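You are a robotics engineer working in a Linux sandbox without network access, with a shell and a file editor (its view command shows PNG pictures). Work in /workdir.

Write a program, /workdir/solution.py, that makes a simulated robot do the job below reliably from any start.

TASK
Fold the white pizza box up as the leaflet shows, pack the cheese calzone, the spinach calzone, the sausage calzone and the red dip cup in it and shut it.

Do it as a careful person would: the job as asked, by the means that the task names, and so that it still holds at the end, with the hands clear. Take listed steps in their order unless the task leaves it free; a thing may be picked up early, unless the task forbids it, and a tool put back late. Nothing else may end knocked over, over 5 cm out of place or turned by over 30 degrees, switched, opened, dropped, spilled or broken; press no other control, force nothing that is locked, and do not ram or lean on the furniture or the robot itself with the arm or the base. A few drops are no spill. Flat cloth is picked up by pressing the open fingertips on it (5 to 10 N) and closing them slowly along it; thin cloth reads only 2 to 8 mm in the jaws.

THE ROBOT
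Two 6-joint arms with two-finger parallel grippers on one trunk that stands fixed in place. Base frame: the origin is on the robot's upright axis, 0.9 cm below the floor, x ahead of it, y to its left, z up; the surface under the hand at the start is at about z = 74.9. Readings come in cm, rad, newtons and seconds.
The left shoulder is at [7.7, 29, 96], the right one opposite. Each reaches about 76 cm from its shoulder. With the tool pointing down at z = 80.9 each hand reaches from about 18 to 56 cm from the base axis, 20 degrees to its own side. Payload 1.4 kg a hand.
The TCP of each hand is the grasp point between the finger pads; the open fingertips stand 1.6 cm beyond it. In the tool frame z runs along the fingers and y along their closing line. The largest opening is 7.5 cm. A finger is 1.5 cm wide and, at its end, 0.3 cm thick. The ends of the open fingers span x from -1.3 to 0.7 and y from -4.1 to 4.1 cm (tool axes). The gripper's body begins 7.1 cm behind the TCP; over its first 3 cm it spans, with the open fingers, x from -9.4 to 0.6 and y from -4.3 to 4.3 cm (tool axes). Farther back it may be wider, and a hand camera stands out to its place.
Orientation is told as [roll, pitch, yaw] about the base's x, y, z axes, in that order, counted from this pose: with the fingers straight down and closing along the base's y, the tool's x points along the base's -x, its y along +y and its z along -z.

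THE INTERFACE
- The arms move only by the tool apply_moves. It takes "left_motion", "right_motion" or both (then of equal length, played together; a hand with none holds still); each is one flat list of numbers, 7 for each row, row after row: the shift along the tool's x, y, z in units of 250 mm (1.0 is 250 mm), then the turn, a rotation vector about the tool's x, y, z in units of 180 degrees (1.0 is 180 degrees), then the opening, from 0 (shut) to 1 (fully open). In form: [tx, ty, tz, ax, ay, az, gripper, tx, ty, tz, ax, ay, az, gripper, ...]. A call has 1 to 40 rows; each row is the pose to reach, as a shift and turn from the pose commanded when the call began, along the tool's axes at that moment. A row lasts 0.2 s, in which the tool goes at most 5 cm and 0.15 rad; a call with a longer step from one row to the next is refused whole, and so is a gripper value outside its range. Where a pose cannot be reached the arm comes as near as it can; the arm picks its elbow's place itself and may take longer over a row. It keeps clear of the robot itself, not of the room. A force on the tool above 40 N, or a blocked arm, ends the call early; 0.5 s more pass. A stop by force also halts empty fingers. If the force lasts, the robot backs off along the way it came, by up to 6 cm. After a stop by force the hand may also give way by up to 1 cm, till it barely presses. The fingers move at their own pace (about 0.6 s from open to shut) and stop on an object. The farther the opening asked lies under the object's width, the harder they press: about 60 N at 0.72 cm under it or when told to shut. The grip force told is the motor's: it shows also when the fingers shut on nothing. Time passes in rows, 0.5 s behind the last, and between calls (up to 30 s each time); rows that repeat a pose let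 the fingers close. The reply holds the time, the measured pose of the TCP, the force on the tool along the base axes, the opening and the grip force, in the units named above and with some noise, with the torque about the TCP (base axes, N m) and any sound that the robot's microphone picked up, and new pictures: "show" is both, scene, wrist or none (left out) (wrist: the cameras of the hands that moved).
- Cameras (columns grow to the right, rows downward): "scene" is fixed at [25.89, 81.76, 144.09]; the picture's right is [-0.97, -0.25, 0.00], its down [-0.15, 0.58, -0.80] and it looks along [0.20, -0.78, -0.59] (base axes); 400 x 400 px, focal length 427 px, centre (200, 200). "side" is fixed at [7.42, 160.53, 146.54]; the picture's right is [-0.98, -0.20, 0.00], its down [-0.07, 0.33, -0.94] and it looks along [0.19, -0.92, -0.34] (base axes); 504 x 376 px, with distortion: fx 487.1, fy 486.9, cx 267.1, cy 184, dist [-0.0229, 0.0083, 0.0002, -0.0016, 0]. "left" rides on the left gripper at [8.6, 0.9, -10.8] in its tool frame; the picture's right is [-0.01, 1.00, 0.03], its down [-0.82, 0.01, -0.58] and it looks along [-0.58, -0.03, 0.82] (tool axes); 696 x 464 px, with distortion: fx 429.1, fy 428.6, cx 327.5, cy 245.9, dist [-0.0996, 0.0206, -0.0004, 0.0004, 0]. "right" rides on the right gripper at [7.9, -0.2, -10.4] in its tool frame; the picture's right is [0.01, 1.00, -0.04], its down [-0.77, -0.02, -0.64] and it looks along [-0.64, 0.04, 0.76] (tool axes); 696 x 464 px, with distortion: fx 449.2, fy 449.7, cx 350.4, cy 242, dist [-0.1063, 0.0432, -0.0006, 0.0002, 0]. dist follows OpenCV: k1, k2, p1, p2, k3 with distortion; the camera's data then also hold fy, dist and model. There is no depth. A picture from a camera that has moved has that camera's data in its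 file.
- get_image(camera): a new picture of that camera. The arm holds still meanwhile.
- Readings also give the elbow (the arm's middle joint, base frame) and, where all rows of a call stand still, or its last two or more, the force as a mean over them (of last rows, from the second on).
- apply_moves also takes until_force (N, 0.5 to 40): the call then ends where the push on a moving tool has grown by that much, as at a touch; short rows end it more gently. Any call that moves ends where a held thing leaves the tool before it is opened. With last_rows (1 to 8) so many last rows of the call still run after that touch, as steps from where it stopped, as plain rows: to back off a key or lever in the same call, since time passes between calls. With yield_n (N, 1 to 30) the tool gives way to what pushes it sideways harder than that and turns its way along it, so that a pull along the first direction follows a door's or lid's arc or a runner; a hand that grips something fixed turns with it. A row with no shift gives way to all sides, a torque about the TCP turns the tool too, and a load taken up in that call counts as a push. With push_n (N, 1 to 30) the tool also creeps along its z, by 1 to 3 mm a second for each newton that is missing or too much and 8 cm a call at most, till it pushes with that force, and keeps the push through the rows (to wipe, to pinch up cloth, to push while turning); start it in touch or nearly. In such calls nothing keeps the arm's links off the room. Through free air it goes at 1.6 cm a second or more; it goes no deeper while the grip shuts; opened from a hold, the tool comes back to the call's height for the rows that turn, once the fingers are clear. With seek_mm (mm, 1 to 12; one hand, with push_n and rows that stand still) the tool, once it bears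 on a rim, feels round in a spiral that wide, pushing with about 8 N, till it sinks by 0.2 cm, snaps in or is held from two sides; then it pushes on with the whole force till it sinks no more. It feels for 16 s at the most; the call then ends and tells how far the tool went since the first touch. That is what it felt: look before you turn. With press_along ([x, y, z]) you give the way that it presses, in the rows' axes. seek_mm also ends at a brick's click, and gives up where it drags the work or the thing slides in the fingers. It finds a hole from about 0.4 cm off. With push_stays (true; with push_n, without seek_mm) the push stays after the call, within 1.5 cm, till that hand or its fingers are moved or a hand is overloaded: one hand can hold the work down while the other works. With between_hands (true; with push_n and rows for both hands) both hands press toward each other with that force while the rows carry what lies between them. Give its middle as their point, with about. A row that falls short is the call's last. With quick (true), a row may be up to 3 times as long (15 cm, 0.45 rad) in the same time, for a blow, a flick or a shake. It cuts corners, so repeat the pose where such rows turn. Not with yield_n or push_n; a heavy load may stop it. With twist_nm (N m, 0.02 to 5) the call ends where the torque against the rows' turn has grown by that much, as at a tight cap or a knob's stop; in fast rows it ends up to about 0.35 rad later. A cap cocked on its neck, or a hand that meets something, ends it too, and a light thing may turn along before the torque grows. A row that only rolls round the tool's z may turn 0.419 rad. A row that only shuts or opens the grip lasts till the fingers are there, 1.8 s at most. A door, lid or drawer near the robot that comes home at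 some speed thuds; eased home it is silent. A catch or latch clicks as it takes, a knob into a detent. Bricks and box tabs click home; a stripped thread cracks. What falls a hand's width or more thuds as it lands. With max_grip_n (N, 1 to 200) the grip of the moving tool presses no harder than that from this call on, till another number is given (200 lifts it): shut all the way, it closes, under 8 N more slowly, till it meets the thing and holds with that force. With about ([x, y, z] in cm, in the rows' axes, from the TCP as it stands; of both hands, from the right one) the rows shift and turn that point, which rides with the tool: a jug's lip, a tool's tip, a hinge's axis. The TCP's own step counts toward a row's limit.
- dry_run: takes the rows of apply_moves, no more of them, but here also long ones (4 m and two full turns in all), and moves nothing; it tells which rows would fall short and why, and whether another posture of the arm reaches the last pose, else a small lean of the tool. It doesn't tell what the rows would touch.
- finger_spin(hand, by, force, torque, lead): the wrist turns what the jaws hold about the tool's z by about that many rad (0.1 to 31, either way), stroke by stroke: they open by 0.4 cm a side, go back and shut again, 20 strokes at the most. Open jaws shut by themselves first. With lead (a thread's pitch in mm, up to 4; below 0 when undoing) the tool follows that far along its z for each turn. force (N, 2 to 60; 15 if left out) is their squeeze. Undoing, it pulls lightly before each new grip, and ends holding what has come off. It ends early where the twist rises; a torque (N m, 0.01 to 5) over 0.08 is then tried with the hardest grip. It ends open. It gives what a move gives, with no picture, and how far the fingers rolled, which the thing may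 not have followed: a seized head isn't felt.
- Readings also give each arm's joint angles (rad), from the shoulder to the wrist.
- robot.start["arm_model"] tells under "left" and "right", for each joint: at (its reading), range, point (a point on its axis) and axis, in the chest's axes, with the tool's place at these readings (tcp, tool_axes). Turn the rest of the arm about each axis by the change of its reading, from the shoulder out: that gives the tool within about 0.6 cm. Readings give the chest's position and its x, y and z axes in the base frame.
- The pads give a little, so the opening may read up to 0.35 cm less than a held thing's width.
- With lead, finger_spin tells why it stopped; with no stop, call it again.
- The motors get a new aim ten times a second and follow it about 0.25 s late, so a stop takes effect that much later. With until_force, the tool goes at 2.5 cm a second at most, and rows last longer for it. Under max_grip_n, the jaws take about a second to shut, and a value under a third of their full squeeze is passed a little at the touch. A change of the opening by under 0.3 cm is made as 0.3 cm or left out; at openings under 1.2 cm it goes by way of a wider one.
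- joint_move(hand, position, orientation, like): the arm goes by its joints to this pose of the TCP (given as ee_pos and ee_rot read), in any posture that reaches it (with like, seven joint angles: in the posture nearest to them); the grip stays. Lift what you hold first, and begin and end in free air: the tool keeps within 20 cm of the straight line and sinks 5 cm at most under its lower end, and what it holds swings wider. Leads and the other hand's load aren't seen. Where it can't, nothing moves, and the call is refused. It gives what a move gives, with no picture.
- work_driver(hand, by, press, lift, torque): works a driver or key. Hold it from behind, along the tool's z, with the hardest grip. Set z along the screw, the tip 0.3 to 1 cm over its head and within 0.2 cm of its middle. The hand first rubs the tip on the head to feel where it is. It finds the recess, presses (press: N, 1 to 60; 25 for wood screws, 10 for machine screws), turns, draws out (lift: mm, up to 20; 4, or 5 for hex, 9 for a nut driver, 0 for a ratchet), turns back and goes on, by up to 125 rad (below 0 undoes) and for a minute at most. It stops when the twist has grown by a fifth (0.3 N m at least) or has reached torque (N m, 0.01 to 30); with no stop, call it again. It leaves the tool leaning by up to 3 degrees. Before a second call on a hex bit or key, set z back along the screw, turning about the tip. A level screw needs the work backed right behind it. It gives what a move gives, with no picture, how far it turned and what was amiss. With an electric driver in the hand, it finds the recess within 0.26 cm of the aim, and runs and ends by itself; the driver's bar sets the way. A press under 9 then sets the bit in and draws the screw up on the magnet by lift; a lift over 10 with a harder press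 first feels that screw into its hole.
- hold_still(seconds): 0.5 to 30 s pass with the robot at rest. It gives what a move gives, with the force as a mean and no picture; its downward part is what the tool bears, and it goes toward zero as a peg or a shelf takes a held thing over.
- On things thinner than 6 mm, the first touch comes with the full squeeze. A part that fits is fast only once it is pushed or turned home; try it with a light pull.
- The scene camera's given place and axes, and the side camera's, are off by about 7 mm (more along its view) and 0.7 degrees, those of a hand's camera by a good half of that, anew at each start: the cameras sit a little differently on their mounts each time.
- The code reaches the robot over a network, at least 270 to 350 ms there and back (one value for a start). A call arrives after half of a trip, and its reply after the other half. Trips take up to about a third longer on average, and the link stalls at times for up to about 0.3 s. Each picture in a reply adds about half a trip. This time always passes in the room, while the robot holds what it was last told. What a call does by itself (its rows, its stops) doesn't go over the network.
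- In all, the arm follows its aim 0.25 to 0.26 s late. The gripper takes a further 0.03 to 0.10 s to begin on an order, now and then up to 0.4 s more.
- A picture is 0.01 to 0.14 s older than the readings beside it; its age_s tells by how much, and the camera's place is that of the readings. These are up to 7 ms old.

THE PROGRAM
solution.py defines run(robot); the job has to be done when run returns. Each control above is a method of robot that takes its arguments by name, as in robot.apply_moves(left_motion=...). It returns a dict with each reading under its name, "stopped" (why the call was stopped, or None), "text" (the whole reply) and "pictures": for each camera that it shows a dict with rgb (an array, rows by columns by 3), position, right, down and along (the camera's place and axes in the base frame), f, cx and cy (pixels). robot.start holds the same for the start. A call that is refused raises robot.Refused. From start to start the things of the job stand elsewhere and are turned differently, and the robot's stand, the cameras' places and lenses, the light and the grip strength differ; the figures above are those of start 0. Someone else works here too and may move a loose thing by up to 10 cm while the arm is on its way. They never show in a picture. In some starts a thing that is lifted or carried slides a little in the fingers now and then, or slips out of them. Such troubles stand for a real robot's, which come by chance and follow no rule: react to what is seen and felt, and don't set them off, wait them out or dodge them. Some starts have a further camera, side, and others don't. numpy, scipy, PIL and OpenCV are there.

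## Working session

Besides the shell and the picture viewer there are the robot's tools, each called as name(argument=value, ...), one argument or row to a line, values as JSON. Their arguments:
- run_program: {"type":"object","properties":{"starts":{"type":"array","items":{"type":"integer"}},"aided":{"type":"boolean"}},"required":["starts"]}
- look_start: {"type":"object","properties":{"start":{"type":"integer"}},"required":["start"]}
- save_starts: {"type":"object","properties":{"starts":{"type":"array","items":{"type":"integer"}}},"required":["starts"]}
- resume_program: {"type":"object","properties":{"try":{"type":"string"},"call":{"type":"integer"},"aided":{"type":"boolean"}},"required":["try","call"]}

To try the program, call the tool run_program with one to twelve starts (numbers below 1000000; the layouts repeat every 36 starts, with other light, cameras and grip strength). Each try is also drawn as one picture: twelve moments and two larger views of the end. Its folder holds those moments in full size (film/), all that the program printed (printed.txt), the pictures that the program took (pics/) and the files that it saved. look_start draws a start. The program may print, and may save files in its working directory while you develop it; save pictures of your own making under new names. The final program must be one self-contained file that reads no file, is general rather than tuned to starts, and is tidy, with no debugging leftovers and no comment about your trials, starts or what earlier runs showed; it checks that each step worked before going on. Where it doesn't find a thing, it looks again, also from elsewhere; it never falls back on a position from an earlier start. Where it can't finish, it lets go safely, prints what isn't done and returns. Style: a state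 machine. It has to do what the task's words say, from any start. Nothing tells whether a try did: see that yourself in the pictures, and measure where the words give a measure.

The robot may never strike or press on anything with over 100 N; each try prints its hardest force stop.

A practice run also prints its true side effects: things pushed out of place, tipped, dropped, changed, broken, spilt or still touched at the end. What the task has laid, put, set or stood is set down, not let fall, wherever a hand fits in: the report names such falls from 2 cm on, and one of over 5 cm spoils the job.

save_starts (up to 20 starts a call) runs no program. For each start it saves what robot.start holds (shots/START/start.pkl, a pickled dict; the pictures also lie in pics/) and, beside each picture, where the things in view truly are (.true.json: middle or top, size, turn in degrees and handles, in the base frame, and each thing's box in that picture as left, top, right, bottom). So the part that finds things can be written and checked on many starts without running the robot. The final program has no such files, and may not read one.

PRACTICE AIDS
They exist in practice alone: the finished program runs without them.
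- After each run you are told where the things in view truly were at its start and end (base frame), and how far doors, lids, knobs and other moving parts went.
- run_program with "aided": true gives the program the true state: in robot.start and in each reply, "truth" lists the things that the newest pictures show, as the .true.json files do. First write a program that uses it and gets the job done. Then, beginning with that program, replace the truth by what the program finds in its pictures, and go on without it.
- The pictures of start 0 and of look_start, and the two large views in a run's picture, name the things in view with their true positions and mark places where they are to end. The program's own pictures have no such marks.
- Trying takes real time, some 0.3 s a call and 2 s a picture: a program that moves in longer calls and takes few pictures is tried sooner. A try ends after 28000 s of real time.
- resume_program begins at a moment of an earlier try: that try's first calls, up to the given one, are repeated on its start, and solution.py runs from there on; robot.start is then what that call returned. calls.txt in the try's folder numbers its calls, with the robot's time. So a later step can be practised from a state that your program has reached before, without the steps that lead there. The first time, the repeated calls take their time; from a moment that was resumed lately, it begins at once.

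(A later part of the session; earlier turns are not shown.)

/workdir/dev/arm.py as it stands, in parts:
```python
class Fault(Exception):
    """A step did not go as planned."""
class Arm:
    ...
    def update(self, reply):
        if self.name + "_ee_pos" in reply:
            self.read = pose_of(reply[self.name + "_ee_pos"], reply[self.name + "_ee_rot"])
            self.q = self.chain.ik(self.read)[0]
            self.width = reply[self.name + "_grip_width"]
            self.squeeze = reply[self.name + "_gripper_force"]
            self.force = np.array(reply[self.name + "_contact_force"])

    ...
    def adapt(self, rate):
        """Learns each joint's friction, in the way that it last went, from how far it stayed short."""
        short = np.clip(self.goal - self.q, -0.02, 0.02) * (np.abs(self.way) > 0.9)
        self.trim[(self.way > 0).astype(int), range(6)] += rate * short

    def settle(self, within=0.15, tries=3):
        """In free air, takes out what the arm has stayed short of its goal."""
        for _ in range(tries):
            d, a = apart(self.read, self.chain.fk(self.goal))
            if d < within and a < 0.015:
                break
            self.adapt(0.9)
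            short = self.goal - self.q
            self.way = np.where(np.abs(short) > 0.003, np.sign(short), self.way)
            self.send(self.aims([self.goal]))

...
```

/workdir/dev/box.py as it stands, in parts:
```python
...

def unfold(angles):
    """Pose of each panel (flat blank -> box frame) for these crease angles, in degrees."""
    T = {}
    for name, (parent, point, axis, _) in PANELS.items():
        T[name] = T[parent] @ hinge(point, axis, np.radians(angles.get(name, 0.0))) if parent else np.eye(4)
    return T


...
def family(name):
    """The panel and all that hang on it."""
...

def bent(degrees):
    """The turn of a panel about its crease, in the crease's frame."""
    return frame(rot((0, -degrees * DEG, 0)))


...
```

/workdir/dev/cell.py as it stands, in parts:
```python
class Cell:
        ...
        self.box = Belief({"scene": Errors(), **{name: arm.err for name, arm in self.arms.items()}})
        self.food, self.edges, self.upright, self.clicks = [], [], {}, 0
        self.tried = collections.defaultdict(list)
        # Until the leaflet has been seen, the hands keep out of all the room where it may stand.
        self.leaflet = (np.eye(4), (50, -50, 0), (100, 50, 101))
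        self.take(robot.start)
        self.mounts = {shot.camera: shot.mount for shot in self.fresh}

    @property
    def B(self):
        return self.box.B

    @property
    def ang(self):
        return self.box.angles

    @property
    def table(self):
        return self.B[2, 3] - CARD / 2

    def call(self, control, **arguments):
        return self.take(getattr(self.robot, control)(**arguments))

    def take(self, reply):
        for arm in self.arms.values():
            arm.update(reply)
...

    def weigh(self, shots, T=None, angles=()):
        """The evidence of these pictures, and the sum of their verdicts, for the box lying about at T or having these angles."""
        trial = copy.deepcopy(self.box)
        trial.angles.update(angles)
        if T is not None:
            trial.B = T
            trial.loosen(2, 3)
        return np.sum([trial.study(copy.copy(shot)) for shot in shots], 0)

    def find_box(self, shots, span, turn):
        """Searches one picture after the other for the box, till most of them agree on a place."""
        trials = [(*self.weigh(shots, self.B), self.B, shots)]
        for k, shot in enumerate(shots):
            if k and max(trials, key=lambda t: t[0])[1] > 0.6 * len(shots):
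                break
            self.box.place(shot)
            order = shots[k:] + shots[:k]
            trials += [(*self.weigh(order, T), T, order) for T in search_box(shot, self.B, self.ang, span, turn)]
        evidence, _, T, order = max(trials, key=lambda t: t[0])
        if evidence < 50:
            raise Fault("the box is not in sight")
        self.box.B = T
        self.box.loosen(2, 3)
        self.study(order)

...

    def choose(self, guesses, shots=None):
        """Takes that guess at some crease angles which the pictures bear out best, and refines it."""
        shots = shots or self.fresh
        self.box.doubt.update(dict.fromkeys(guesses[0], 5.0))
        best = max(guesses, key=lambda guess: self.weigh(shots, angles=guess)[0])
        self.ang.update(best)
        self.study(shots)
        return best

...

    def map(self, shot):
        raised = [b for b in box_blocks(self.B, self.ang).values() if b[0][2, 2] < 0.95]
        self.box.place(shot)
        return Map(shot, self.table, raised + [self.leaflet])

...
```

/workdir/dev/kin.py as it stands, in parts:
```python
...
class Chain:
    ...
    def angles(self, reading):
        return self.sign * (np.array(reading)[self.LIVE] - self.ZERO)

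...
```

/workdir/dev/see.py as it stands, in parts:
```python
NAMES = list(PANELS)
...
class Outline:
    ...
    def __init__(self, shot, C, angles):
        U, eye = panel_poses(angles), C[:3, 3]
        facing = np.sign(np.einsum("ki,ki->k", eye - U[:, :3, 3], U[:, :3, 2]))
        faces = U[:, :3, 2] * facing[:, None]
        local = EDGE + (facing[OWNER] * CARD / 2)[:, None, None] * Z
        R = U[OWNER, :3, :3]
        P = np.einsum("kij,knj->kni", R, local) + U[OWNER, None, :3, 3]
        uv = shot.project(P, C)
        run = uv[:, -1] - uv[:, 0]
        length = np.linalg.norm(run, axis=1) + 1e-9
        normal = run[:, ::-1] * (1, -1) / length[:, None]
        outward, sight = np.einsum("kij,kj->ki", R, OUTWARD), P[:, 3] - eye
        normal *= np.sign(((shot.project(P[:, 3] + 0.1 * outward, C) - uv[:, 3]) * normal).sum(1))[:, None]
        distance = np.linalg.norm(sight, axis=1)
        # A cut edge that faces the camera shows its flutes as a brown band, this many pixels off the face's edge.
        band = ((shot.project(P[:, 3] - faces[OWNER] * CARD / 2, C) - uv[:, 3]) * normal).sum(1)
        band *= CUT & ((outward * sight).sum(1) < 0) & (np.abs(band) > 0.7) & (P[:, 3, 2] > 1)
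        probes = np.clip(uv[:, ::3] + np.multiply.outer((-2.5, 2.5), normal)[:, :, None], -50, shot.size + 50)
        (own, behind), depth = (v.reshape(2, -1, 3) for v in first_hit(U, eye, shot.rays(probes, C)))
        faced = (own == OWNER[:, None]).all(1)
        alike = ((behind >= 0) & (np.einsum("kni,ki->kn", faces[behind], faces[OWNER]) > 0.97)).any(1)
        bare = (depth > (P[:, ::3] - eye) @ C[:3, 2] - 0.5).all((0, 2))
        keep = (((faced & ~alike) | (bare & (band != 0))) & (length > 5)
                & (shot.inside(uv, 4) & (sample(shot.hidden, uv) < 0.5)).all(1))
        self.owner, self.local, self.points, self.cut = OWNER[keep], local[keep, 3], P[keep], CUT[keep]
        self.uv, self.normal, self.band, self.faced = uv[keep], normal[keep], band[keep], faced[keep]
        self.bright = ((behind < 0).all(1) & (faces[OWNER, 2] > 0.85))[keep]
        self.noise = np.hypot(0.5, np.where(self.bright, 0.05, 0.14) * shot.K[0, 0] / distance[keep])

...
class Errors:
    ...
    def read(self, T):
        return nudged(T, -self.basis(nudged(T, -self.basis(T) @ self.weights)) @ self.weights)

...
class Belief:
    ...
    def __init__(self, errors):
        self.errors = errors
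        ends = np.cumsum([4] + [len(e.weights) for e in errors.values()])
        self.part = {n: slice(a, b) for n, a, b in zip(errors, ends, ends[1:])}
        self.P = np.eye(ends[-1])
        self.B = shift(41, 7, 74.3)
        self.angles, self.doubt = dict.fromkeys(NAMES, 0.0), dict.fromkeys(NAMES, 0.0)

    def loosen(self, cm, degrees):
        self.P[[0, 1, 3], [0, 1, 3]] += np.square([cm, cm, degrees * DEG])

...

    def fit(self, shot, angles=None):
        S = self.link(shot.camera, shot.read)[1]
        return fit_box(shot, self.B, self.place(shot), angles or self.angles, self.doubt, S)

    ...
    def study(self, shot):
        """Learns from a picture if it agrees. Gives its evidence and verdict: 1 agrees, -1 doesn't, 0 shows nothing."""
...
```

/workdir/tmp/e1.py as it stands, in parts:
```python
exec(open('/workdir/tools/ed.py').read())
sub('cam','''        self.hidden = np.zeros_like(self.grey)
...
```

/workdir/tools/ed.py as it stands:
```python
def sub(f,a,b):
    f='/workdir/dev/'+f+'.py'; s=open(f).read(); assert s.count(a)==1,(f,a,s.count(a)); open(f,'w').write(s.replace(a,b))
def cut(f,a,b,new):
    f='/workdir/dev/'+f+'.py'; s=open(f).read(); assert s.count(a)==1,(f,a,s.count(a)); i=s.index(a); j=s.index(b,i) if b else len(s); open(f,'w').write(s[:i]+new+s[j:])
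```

```bash
cd /workdir && cat tmp/p1.py; python3 tmp/p1.py 075 | cut -c1-170 | head -64
```

```text
import pickle,glob,sys,numpy as np,zlib,re
for m in 'head kin cam box solid see'.split(): exec(open(f'/workdir/dev/{m}.py').read())
LONG={'s':'side','w':'wing'}
for d in sorted(glob.glob('/workdir/runs/'+sys.argv[1]+'*')):
    L=pickle.load(open(d+'/log.pkl','rb')); ch={h:Chain(h,L[0]['out']['arm_model'][h]) for h in SIDE}; er={h:Errors(ch[h]) for h in SIDE}
    for l in open(d+'/notes.txt'):
        m=re.match(r'\[(\d+)\] (\d+) Pinch (\S+) (.)(\S+).*?=(-?\d+)',l)
        if not m: continue
        b,a=int(m[1]),int(m[2]); name=LONG.get(m[3][0],'')+m[3][1] if len(m[3])==2 else m[3]; h='left' if m[4]=='l' else 'right'
        A,E,K=pickle.loads(zlib.decompress(L[a]['state']))[:3]; er[h].weights=E[h]; es=L[a+1:b+1]; k=[e['tag'].split('<')[0] for e in es].index('jaws')
        def st(e):
            o=e['out']; T=inv(K['B']@crease(name))@er[h].true(pose_of(o[h+'_ee_pos'],o[h+'_ee_rot']))@A[h]['offset']; s=np.sign(T[0,1]); w=o[h+'_grip_width']
            return f"{w:.2f} g{o[h+'_gripper_force']:2.0f} r{np.arcsin(s*T[2,1])/DEG:5.1f}"+(f" gap{apply(T,(0,s*w/2,1.6))[0]-depth_of(name):5.1f}" if e is es[k] else '')
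        print(d[-2:],f'{m[3]:5} {m[4]+m[5]:17}',st(es[k-3])[-6:],'|',st(es[k-1]),'|',st(es[k]),'|',st(es[k+1]),'->',m[6])
t1 s+    r(-20,1,6,46)     r -2.7 | 6.28 g 0 r -1.4 | 5.96 g 9 r -1.4 gap  0.1 | 4.86 g12 r 44.0 -> 18
t1 s-    l(-10,-1,3,46)    r -3.9 | 6.14 g 0 r -3.0 | 5.83 g 9 r -2.6 gap -0.1 | 1.04 g 0 r 42.3 -> 10
t1 inner l(0,1,2.5,46)     r -3.2 | 6.19 g 1 r -2.3 | 6.14 g12 r -2.3 gap -0.6 | 5.24 g13 r 42.3 -> 5
t1 w-    r(0,-1,0,46)      r -3.4 | 5.42 g 3 r -3.0 | 5.38 g15 r -2.7 gap -0.4 | 0.00 g 9 r 40.2 -> 10
t1 w+    r(0,1,-4,36)      r -3.8 | 5.44 g 5 r -2.1 | 5.42 g14 r -2.1 gap  0.1 | 2.43 g 0 r 32.5 -> 16
t1 flap  r(0,-1,-4,46)     r -2.7 | 5.54 g 5 r -1.8 | 5.53 g14 r -1.9 gap -0.1 | 4.09 g15 r 43.9 -> 20
11 s-    l(0,1,0,46)       r -2.7 | 6.21 g 3 r -2.3 | 6.18 g15 r -2.1 gap -0.2 | 1.86 g 0 r 42.2 -> 11
11 s+    l(0,1,0,36)       r -2.4 | 6.26 g 4 r -0.7 | 6.21 g14 r -0.7 gap  0.6 | 4.12 g 0 r 33.1 -> 10
11 inner l(0,1,2.5,46)     r -3.3 | 6.21 g 0 r -2.1 | 5.92 g 9 r -2.1 gap -0.4 | 5.16 g12 r 43.1 -> 16
11 w-    r(10,-1,-4,46)    r -3.4 | 5.37 g 4 r -2.9 | 5.34 g15 r -2.9 gap  0.1 | 2.99 g 0 r 42.1 -> 17
11 w+    r(-10,1,4,36)     r -3.0 | 5.39 g 4 r -1.4 | 5.31 g11 r -1.4 gap  0.7 | 2.00 g 0 r 31.8 -> 3
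11 w+    r(-30,1,0,46)     r -3.4 | 5.39 g 4 r -0.4 | 5.31 g12 r -0.3 gap  0.8 | 3.02 g 0 r 44.7 -> 19
11 flap  r(10,-1,-4,36)    r -3.1 | 5.42 g 4 r -1.9 | 5.39 g14 r -1.9 gap  0.1 | 4.00 g11 r 34.5 -> 12
15 s+    l(10,-1,-6,46)    r -3.4 | 6.18 g 1 r -2.4 | 5.91 g12 r -2.2 gap  0.1 | 4.83 g16 r 43.2 -> 18
15 s-    l(-20,1,3,46)     r -4.1 | 6.26 g 0 r -2.4 | 5.94 g11 r -2.4 gap -0.3 | 0.62 g 0 r 41.7 -> 0
15 s-    l(-10,1,6,46)     r -3.4 | 6.40 g 0 r -1.7 | 6.16 g14 r -1.6 gap  0.4 | 2.89 g 0 r 41.9 -> 11
15 inner l(0,1,2.5,46)     r -2.8 | 6.24 g 6 r -1.1 | 6.21 g16 r -1.1 gap -0.4 | 5.24 g14 r 44.9 -> 6
15 w-    r(0,-1,-4,46)     r -4.0 | 5.40 g 5 r -3.0 | 5.37 g16 r -3.2 gap -0.8 | 1.76 g 0 r 40.9 -> 14
15 w+    r(-20,1,-4,36)    r -3.2 | 5.40 g 5 r -2.1 | 5.35 g15 r -2.0 gap  0.1 | 2.16 g 0 r 30.3 -> 5
15 w+    r(-30,1,-4,46)    r -3.3 | 5.45 g 5 r -2.3 | 5.37 g13 r -2.1 gap  0.3 | 3.32 g 0 r 42.8 -> 21
15 flap  r(10,-1,-4,46)    r -2.6 | 5.45 g 5 r -1.7 | 5.43 g16 r -1.7 gap -0.1 | 4.02 g14 r 44.6 -> 20
18 s-    l(0,1,0,46)       r -3.6 | 6.28 g 0 r -3.0 | 6.23 g13 r -3.0 gap  0.3 | 3.15 g 0 r 42.3 -> 16
18 s+    l(0,-1,6,36)      r -3.1 | 6.33 g 4 r -1.9 | 6.28 g13 r -2.1 gap  0.6 | 4.37 g 0 r 32.5 -> 12
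18 inner l(0,1,2.5,46)     r -3.2 | 6.19 g 1 r -2.0 | 5.96 g13 r -2.0 gap  0.1 | 5.20 g14 r 42.6 -> 11
t2 s+    r(-30,1,6,46)     r -3.3 | 6.33 g 6 r -3.4 | 6.33 g15 r -3.4 gap -0.1 | 4.87 g 5 r 43.3 -> 21
t5 s-    l(0,1,0,46)       r -3.1 | 6.29 g 0 r -2.9 | 6.19 g12 r -3.0 gap -0.3 | 0.17 g 0 r 39.1 -> 2
t5 s-    l(0,-1,6,46)      r -2.9 | 6.26 g 4 r -2.9 | 6.22 g15 r -2.9 gap -0.2 | 0.00 g17 r 38.5 -> 6
t5 s-    l(-10,1,-3,46)    r -3.4 | 6.22 g 0 r -2.5 | 6.19 g14 r -2.5 gap  0.1 | 4.83 g14 r 43.2 -> 20
t5 s+    l(0,1,-6,36)      r -2.8 | 6.29 g 0 r -1.1 | 5.98 g11 r -1.2 gap  0.7 | 3.54 g 0 r 32.5 -> 9
t7 s+    r(-20,1,6,46)     r -3.4 | 6.26 g 0 r -2.3 | 5.65 g 9 r -2.2 gap -0.1 | 1.22 g 0 r 40.0 -> 0
t7 s+    r(-30,1,0,46)     r -3.2 | 6.18 g 1 r -1.9 | 6.06 g10 r -1.8 gap  0.5 | 1.48 g 0 r 40.6 -> 3
t7 s+    l(20,1,0,36)      r -2.8 | 6.26 g 0 r -0.5 | 5.77 g10 r -0.4 gap  1.0 | 2.06 g 0 r 33.9 -> 4
t7 s-    r(30,-1,-6,46)    r -3.1 | 6.29 g 2 r -2.4 | 6.00 g 8 r -2.3 gap  0.1 | 0.52 g 0 r 42.5 -> 0
t7 s+    r(-10,1,3,36)     r -3.5 | 6.21 g 0 r -2.3 | 5.74 g 9 r -2.2 gap  0.1 | 4.90 g10 r 33.0 -> 12
t7 s-    l(-10,1,6,46)     r -3.0 | 6.23 g 0 r -2.5 | 6.12 g 9 r -2.5 gap  0.1 | 0.00 g 0 r 40.4 -> 0
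t7 s-    l(-20,1,0,46)     r -3.1 | 6.21 g 0 r -2.6 | 6.00 g13 r -2.5 gap -0.2 | 0.00 g 5 r 41.0 -> 0
t7 s-    l(-20,1,3,46)     r -3.1 | 6.21 g 4 r -2.4 | 5.97 g13 r -2.4 gap -0.1 | 0.46 g 0 r 40.9 -> 0
t7 s-    l(-10,1,6,36)     r -3.2 | 6.26 g 0 r -2.6 | 5.94 g11 r -2.6 gap  0.1 | 2.64 g 0 r 30.4 -> 1
t7 s-    r(40,-1,-3,46)    r -3.0 | 6.32 g 3 r -2.4 | 6.21 g10 r -2.4 gap  0.3 | 0.99 g 0 r 43.1 -> 2
t9 s+    r(-40,1,0,46)     r -3.5 | 6.15 g 0 r -0.7 | 6.03 g10 r -0.7 gap  1.1 | 2.58 g 0 r 42.8 -> 12
t9 s-    l(-10,-1,0,46)    r -2.9 | 6.21 g 0 r -2.3 | 6.12 g11 r -2.4 gap  0.3 | 2.26 g 0 r 41.8 -> 12
t9 inner l(0,1,2.5,46)     r -3.4 | 6.21 g 4 r -1.9 | 6.18 g14 r -2.0 gap -0.5 | 5.22 g13 r 43.6 -> 5
t9 w-    r(0,-1,0,46)      r -3.5 | 5.39 g 4 r -3.0 | 5.37 g14 r -3.0 gap -0.4 | 2.00 g 0 r 41.4 -> 18
t9 w+    r(0,1,-4,36)      r -2.9 | 5.42 g 5 r -1.5 | 5.39 g15 r -1.5 gap  0.1 | 2.87 g 0 r 33.8 -> 16
t9 flap  r(10,-1,-4,46)    r -3.0 | 5.42 g 3 r -2.3 | 5.39 g15 r -2.3 gap -0.4 | 4.03 g11 r 44.2 -> 19
```

```bash
cd /workdir && cp -r dev old/dev_c && cat tools/ed.py && cat tools/cap.py && python3 - <<'E'
exec(open('/workdir/tools/ed.py').read())
# ---- box: fixed states and guesses
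sub('box','''def unfold(angles):''','''LATCHED = {"front": 89.5, "rim": 86, "inner": 94, "side+": 89, "side-": 89, "front ear+": 90, "front ear-": 90}
SHUT = {"back": 88, "lid": 90}


def unfold(angles):''')
sub('box','''def bent(degrees):''','''def guesses(name):
    """The angles at which a crease may be found, with those of the creases that move along with it."""
    if name in family("front"):
        return [LATCHED] + [{"front": front, "rim": 0.25 * bend, "inner": 0.75 * bend}
                            for front in range(0, 60, 14) for bend in (0, 12, 30, 50, 70, 90, 110)]
    if name in SHUT:
        return [SHUT] + [{"back": back, "lid": lid} for back in (0, 6, *range(16, 90, 12))
                         for lid in range(0, back + 1, 11)]
    return [{name: angle} for angle in range(-49 * ("ear" in name), 116, 7)]


def bent(degrees):''')
# ---- see
sub('see','> 0.97)).any(1)','> 0.8)).any(1)')
sub('see','''    def loosen(self, cm, degrees):''','''    @property
    def latched(self):
        return self.angles["rim"] == LATCHED["rim"]

    def assume(self, guess=()):
        """Takes the crease angles as roughly known, but for those of flat panels and of a latched front."""
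        self.angles.update(guess)
        self.doubt = {n: 0.0 if a == 0 or self.latched and n in LATCHED else 4.5 for n, a in self.angles.items()}

    def loosen(self, cm, degrees):''')
sub('see','''    def fit(self, shot, angles=None):''','''    def fit(self, shot):''')
sub('see','angles or self.angles','self.angles')
# ---- cell
cut('cell','    def weigh(','    def find_box(','''    def weigh(self, shots, T=None, guess=None):
        """The evidence of these pictures, and the sum of their verdicts, for the box lying about at T or for a guess."""
        trial = copy.deepcopy(self.box)
        trial.assume(guess or {})
        if T is not None:
            trial.B = T
            trial.loosen(2, 3)
        return np.sum([trial.study(copy.copy(shot)) for shot in shots], 0)

''')
cut('cell','    def choose(','    def map(','''    def inspect(self, shots, names):
        """Measures these creases anew, and any other whose panel does not show where it should."""
        box = self.box
        box.assume()
        for name in NAMES[1:]:
            if name in names or sum(fit["support"][name] for fit in map(box.fit, shots) if fit) < -4:
                options = guesses("front" if box.latched and name in LATCHED else name)
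                box.assume(max([{}] + options, key=lambda guess: self.weigh(shots, guess=guess)[0] + 3 * (not guess)))
        if max((box.study(shot)[1] for shot in shots), default=0) < 1:
            raise Fault("the box does not look as it should")

''')
sub('arm','''            if d < within and a < 0.015:
                break
            self.adapt(0.9)''','''            if d < within and a < 0.025:
                break
            self.adapt(0.7)''')
E
grep -n "measure\|choose\|review\|finish" dev/*.py
```

```text
def sub(f,a,b):
    f='/workdir/dev/'+f+'.py'; s=open(f).read(); assert s.count(a)==1,(f,a,s.count(a)); open(f,'w').write(s.replace(a,b))
def cut(f,a,b,new):
    f='/workdir/dev/'+f+'.py'; s=open(f).read(); assert s.count(a)==1,(f,a,s.count(a)); i=s.index(a); j=s.index(b,i) if b else len(s); open(f,'w').write(s[:i]+new+s[j:])
"""python3 tools/cap.py SOLUTION RUN...: replays logged runs and stores each call of Cell.choose / confirm_box as a test case"""
import sys,pickle,glob,os,copy,cv2,numpy as np
src=open(sys.argv[1]).read(); exec(compile(src,'sol','exec'))
MOCK=True
class Replay:
    class Refused(Exception): pass
    def __init__(s,L): s.L=L; s.k=0; s.start=s.out()
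    def out(s):
        o=dict(s.L[s.k]['out']); o['pictures']={c:{**p,'rgb':cv2.imdecode(p['png'],1)[:,:,::-1].copy(),'n':s.L[s.k]['n']} for c,p in o['pictures'].items()}; return o
    def __getattr__(s,name):
        def g(**kw):
            s.k+=1
            if s.k>=len(s.L) or s.L[s.k]['call']!=name: raise SystemError(f'diverged at {s.k}')
            return s.out()
        return g
@patch(Cell,'shot')
def g(f,c,p,cam):
    s=f(c,p,cam); s.n=p['n']; s.png=p['png']; s.arms={n:(a.read.copy(),a.width,a.offset.copy()) for n,a in c.arms.items()}; return s
def pack_shot(s):
    d={k:v for k,v in s.__dict__.items() if k not in('rgb','grey','light','hidden')}; d['hidden']=cv2.imencode('.png',s.hidden.astype(np.uint8))[1]; return d
@patch(Cell,'choose')
def g(f,c,guesses,shots=None):
    case=dict(run=NAME,n=R.n,step=type(J.step).__name__,name=getattr(J.step,'name',''),guesses=guesses,shots=[pack_shot(s) for s in shots or c.fresh],tru=dict(R.tru),b=R.b,
        box=copy.deepcopy({k:v for k,v in c.box.__dict__.items() if k!='errors'}),weights={n:e.weights.copy() for n,e in c.box.errors.items()},food=[dict(f.__dict__) for f in c.food],edges=c.edges)
    r=f(c,guesses,shots); case['got']=dict(c.ang); CASES.append(case); return r
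for r in sys.argv[2:]:
  for d in sorted(glob.glob(f'/workdir/runs/{r}')):
    NAME=os.path.basename(d); CASES=[]; L=pickle.load(open(d+'/log.pkl','rb')); run(Replay(L)); print(NAME,len(CASES),R.lines[-2][:80] if 'ERROR' in R.lines[-2] else '',R.lines[-1],L[-1]['n'],flush=True)
    pickle.dump((L[0]['out']['arm_model'],CASES),open(f'/workdir/cases/{NAME}.pkl','wb'))
dev/folds.py:66:        self.review()
dev/folds.py:68:    def review(self, shots=None):
dev/folds.py:71:        self.cell.measure(self.name, 0, 35, shots)
dev/folds.py:99:    def finish(self, arm):
dev/folds.py:104:        self.review([cell.snap("scene"), cell.snap(arm.other.name)] + shots)
dev/folds.py:169:        self.finish(arm)
dev/folds.py:171:    def review(self, shots=None):
dev/folds.py:175:        super().review(shots)
dev/folds.py:177:            self.cell.choose([dict.fromkeys(ears, angle) for angle in (0, -12, -24, -36, -48)], shots)
dev/folds.py:231:        start = cell.measure(self.name, self.start - 30, self.start + 20)
dev/folds.py:241:        self.finish(arm)
dev/folds.py:243:    def review(self, shots=None):
dev/folds.py:245:        super().review(shots)
dev/folds.py:313:        self.finish(arm)
dev/folds.py:365:    def review(self, shots=None):
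dev/folds.py:371:        if cell.choose([latched] + guesses * (cell.clicks < 2), shots) is latched:
dev/job.py:109:    """The state machine. A visit to a state does one piece of what the measured box still lacks."""
dev/job.py:246:        ShutLid(cell).review(overview(cell, apply(cell.B, (0, -8, 5)), 36))
dev/job.py:259:                self.step.review(shots)
dev/lid.py:53:        self.review()
dev/lid.py:57:    def review(self, shots=None):
dev/lid.py:59:        self.cell.measure("back", 0, 35, shots)
dev/lid.py:127:    def review(self, shots=None):
dev/lid.py:129:        self.cell.choose([self.SHUT] + [dict(zip(self.SHUT, guess)) for guess in guesses], shots)
dev/pack.py:143:    def review(self, shots=None):
dev/plan.py:155:    def review(self, shots=None):
dev/plan.py:157:        self.cell.measure(self.name, 0, 115, shots)
dev/plan.py:203:        self.review([cell.snap("scene")] + shots)
dev/plan.py:205:    def review(self, shots=None):
dev/plan.py:207:            self.cell.upright[self.name] = self.cell.measure(self.name, 62, 92, shots)
dev/plan.py:245:    def review(self, shots=None):
```

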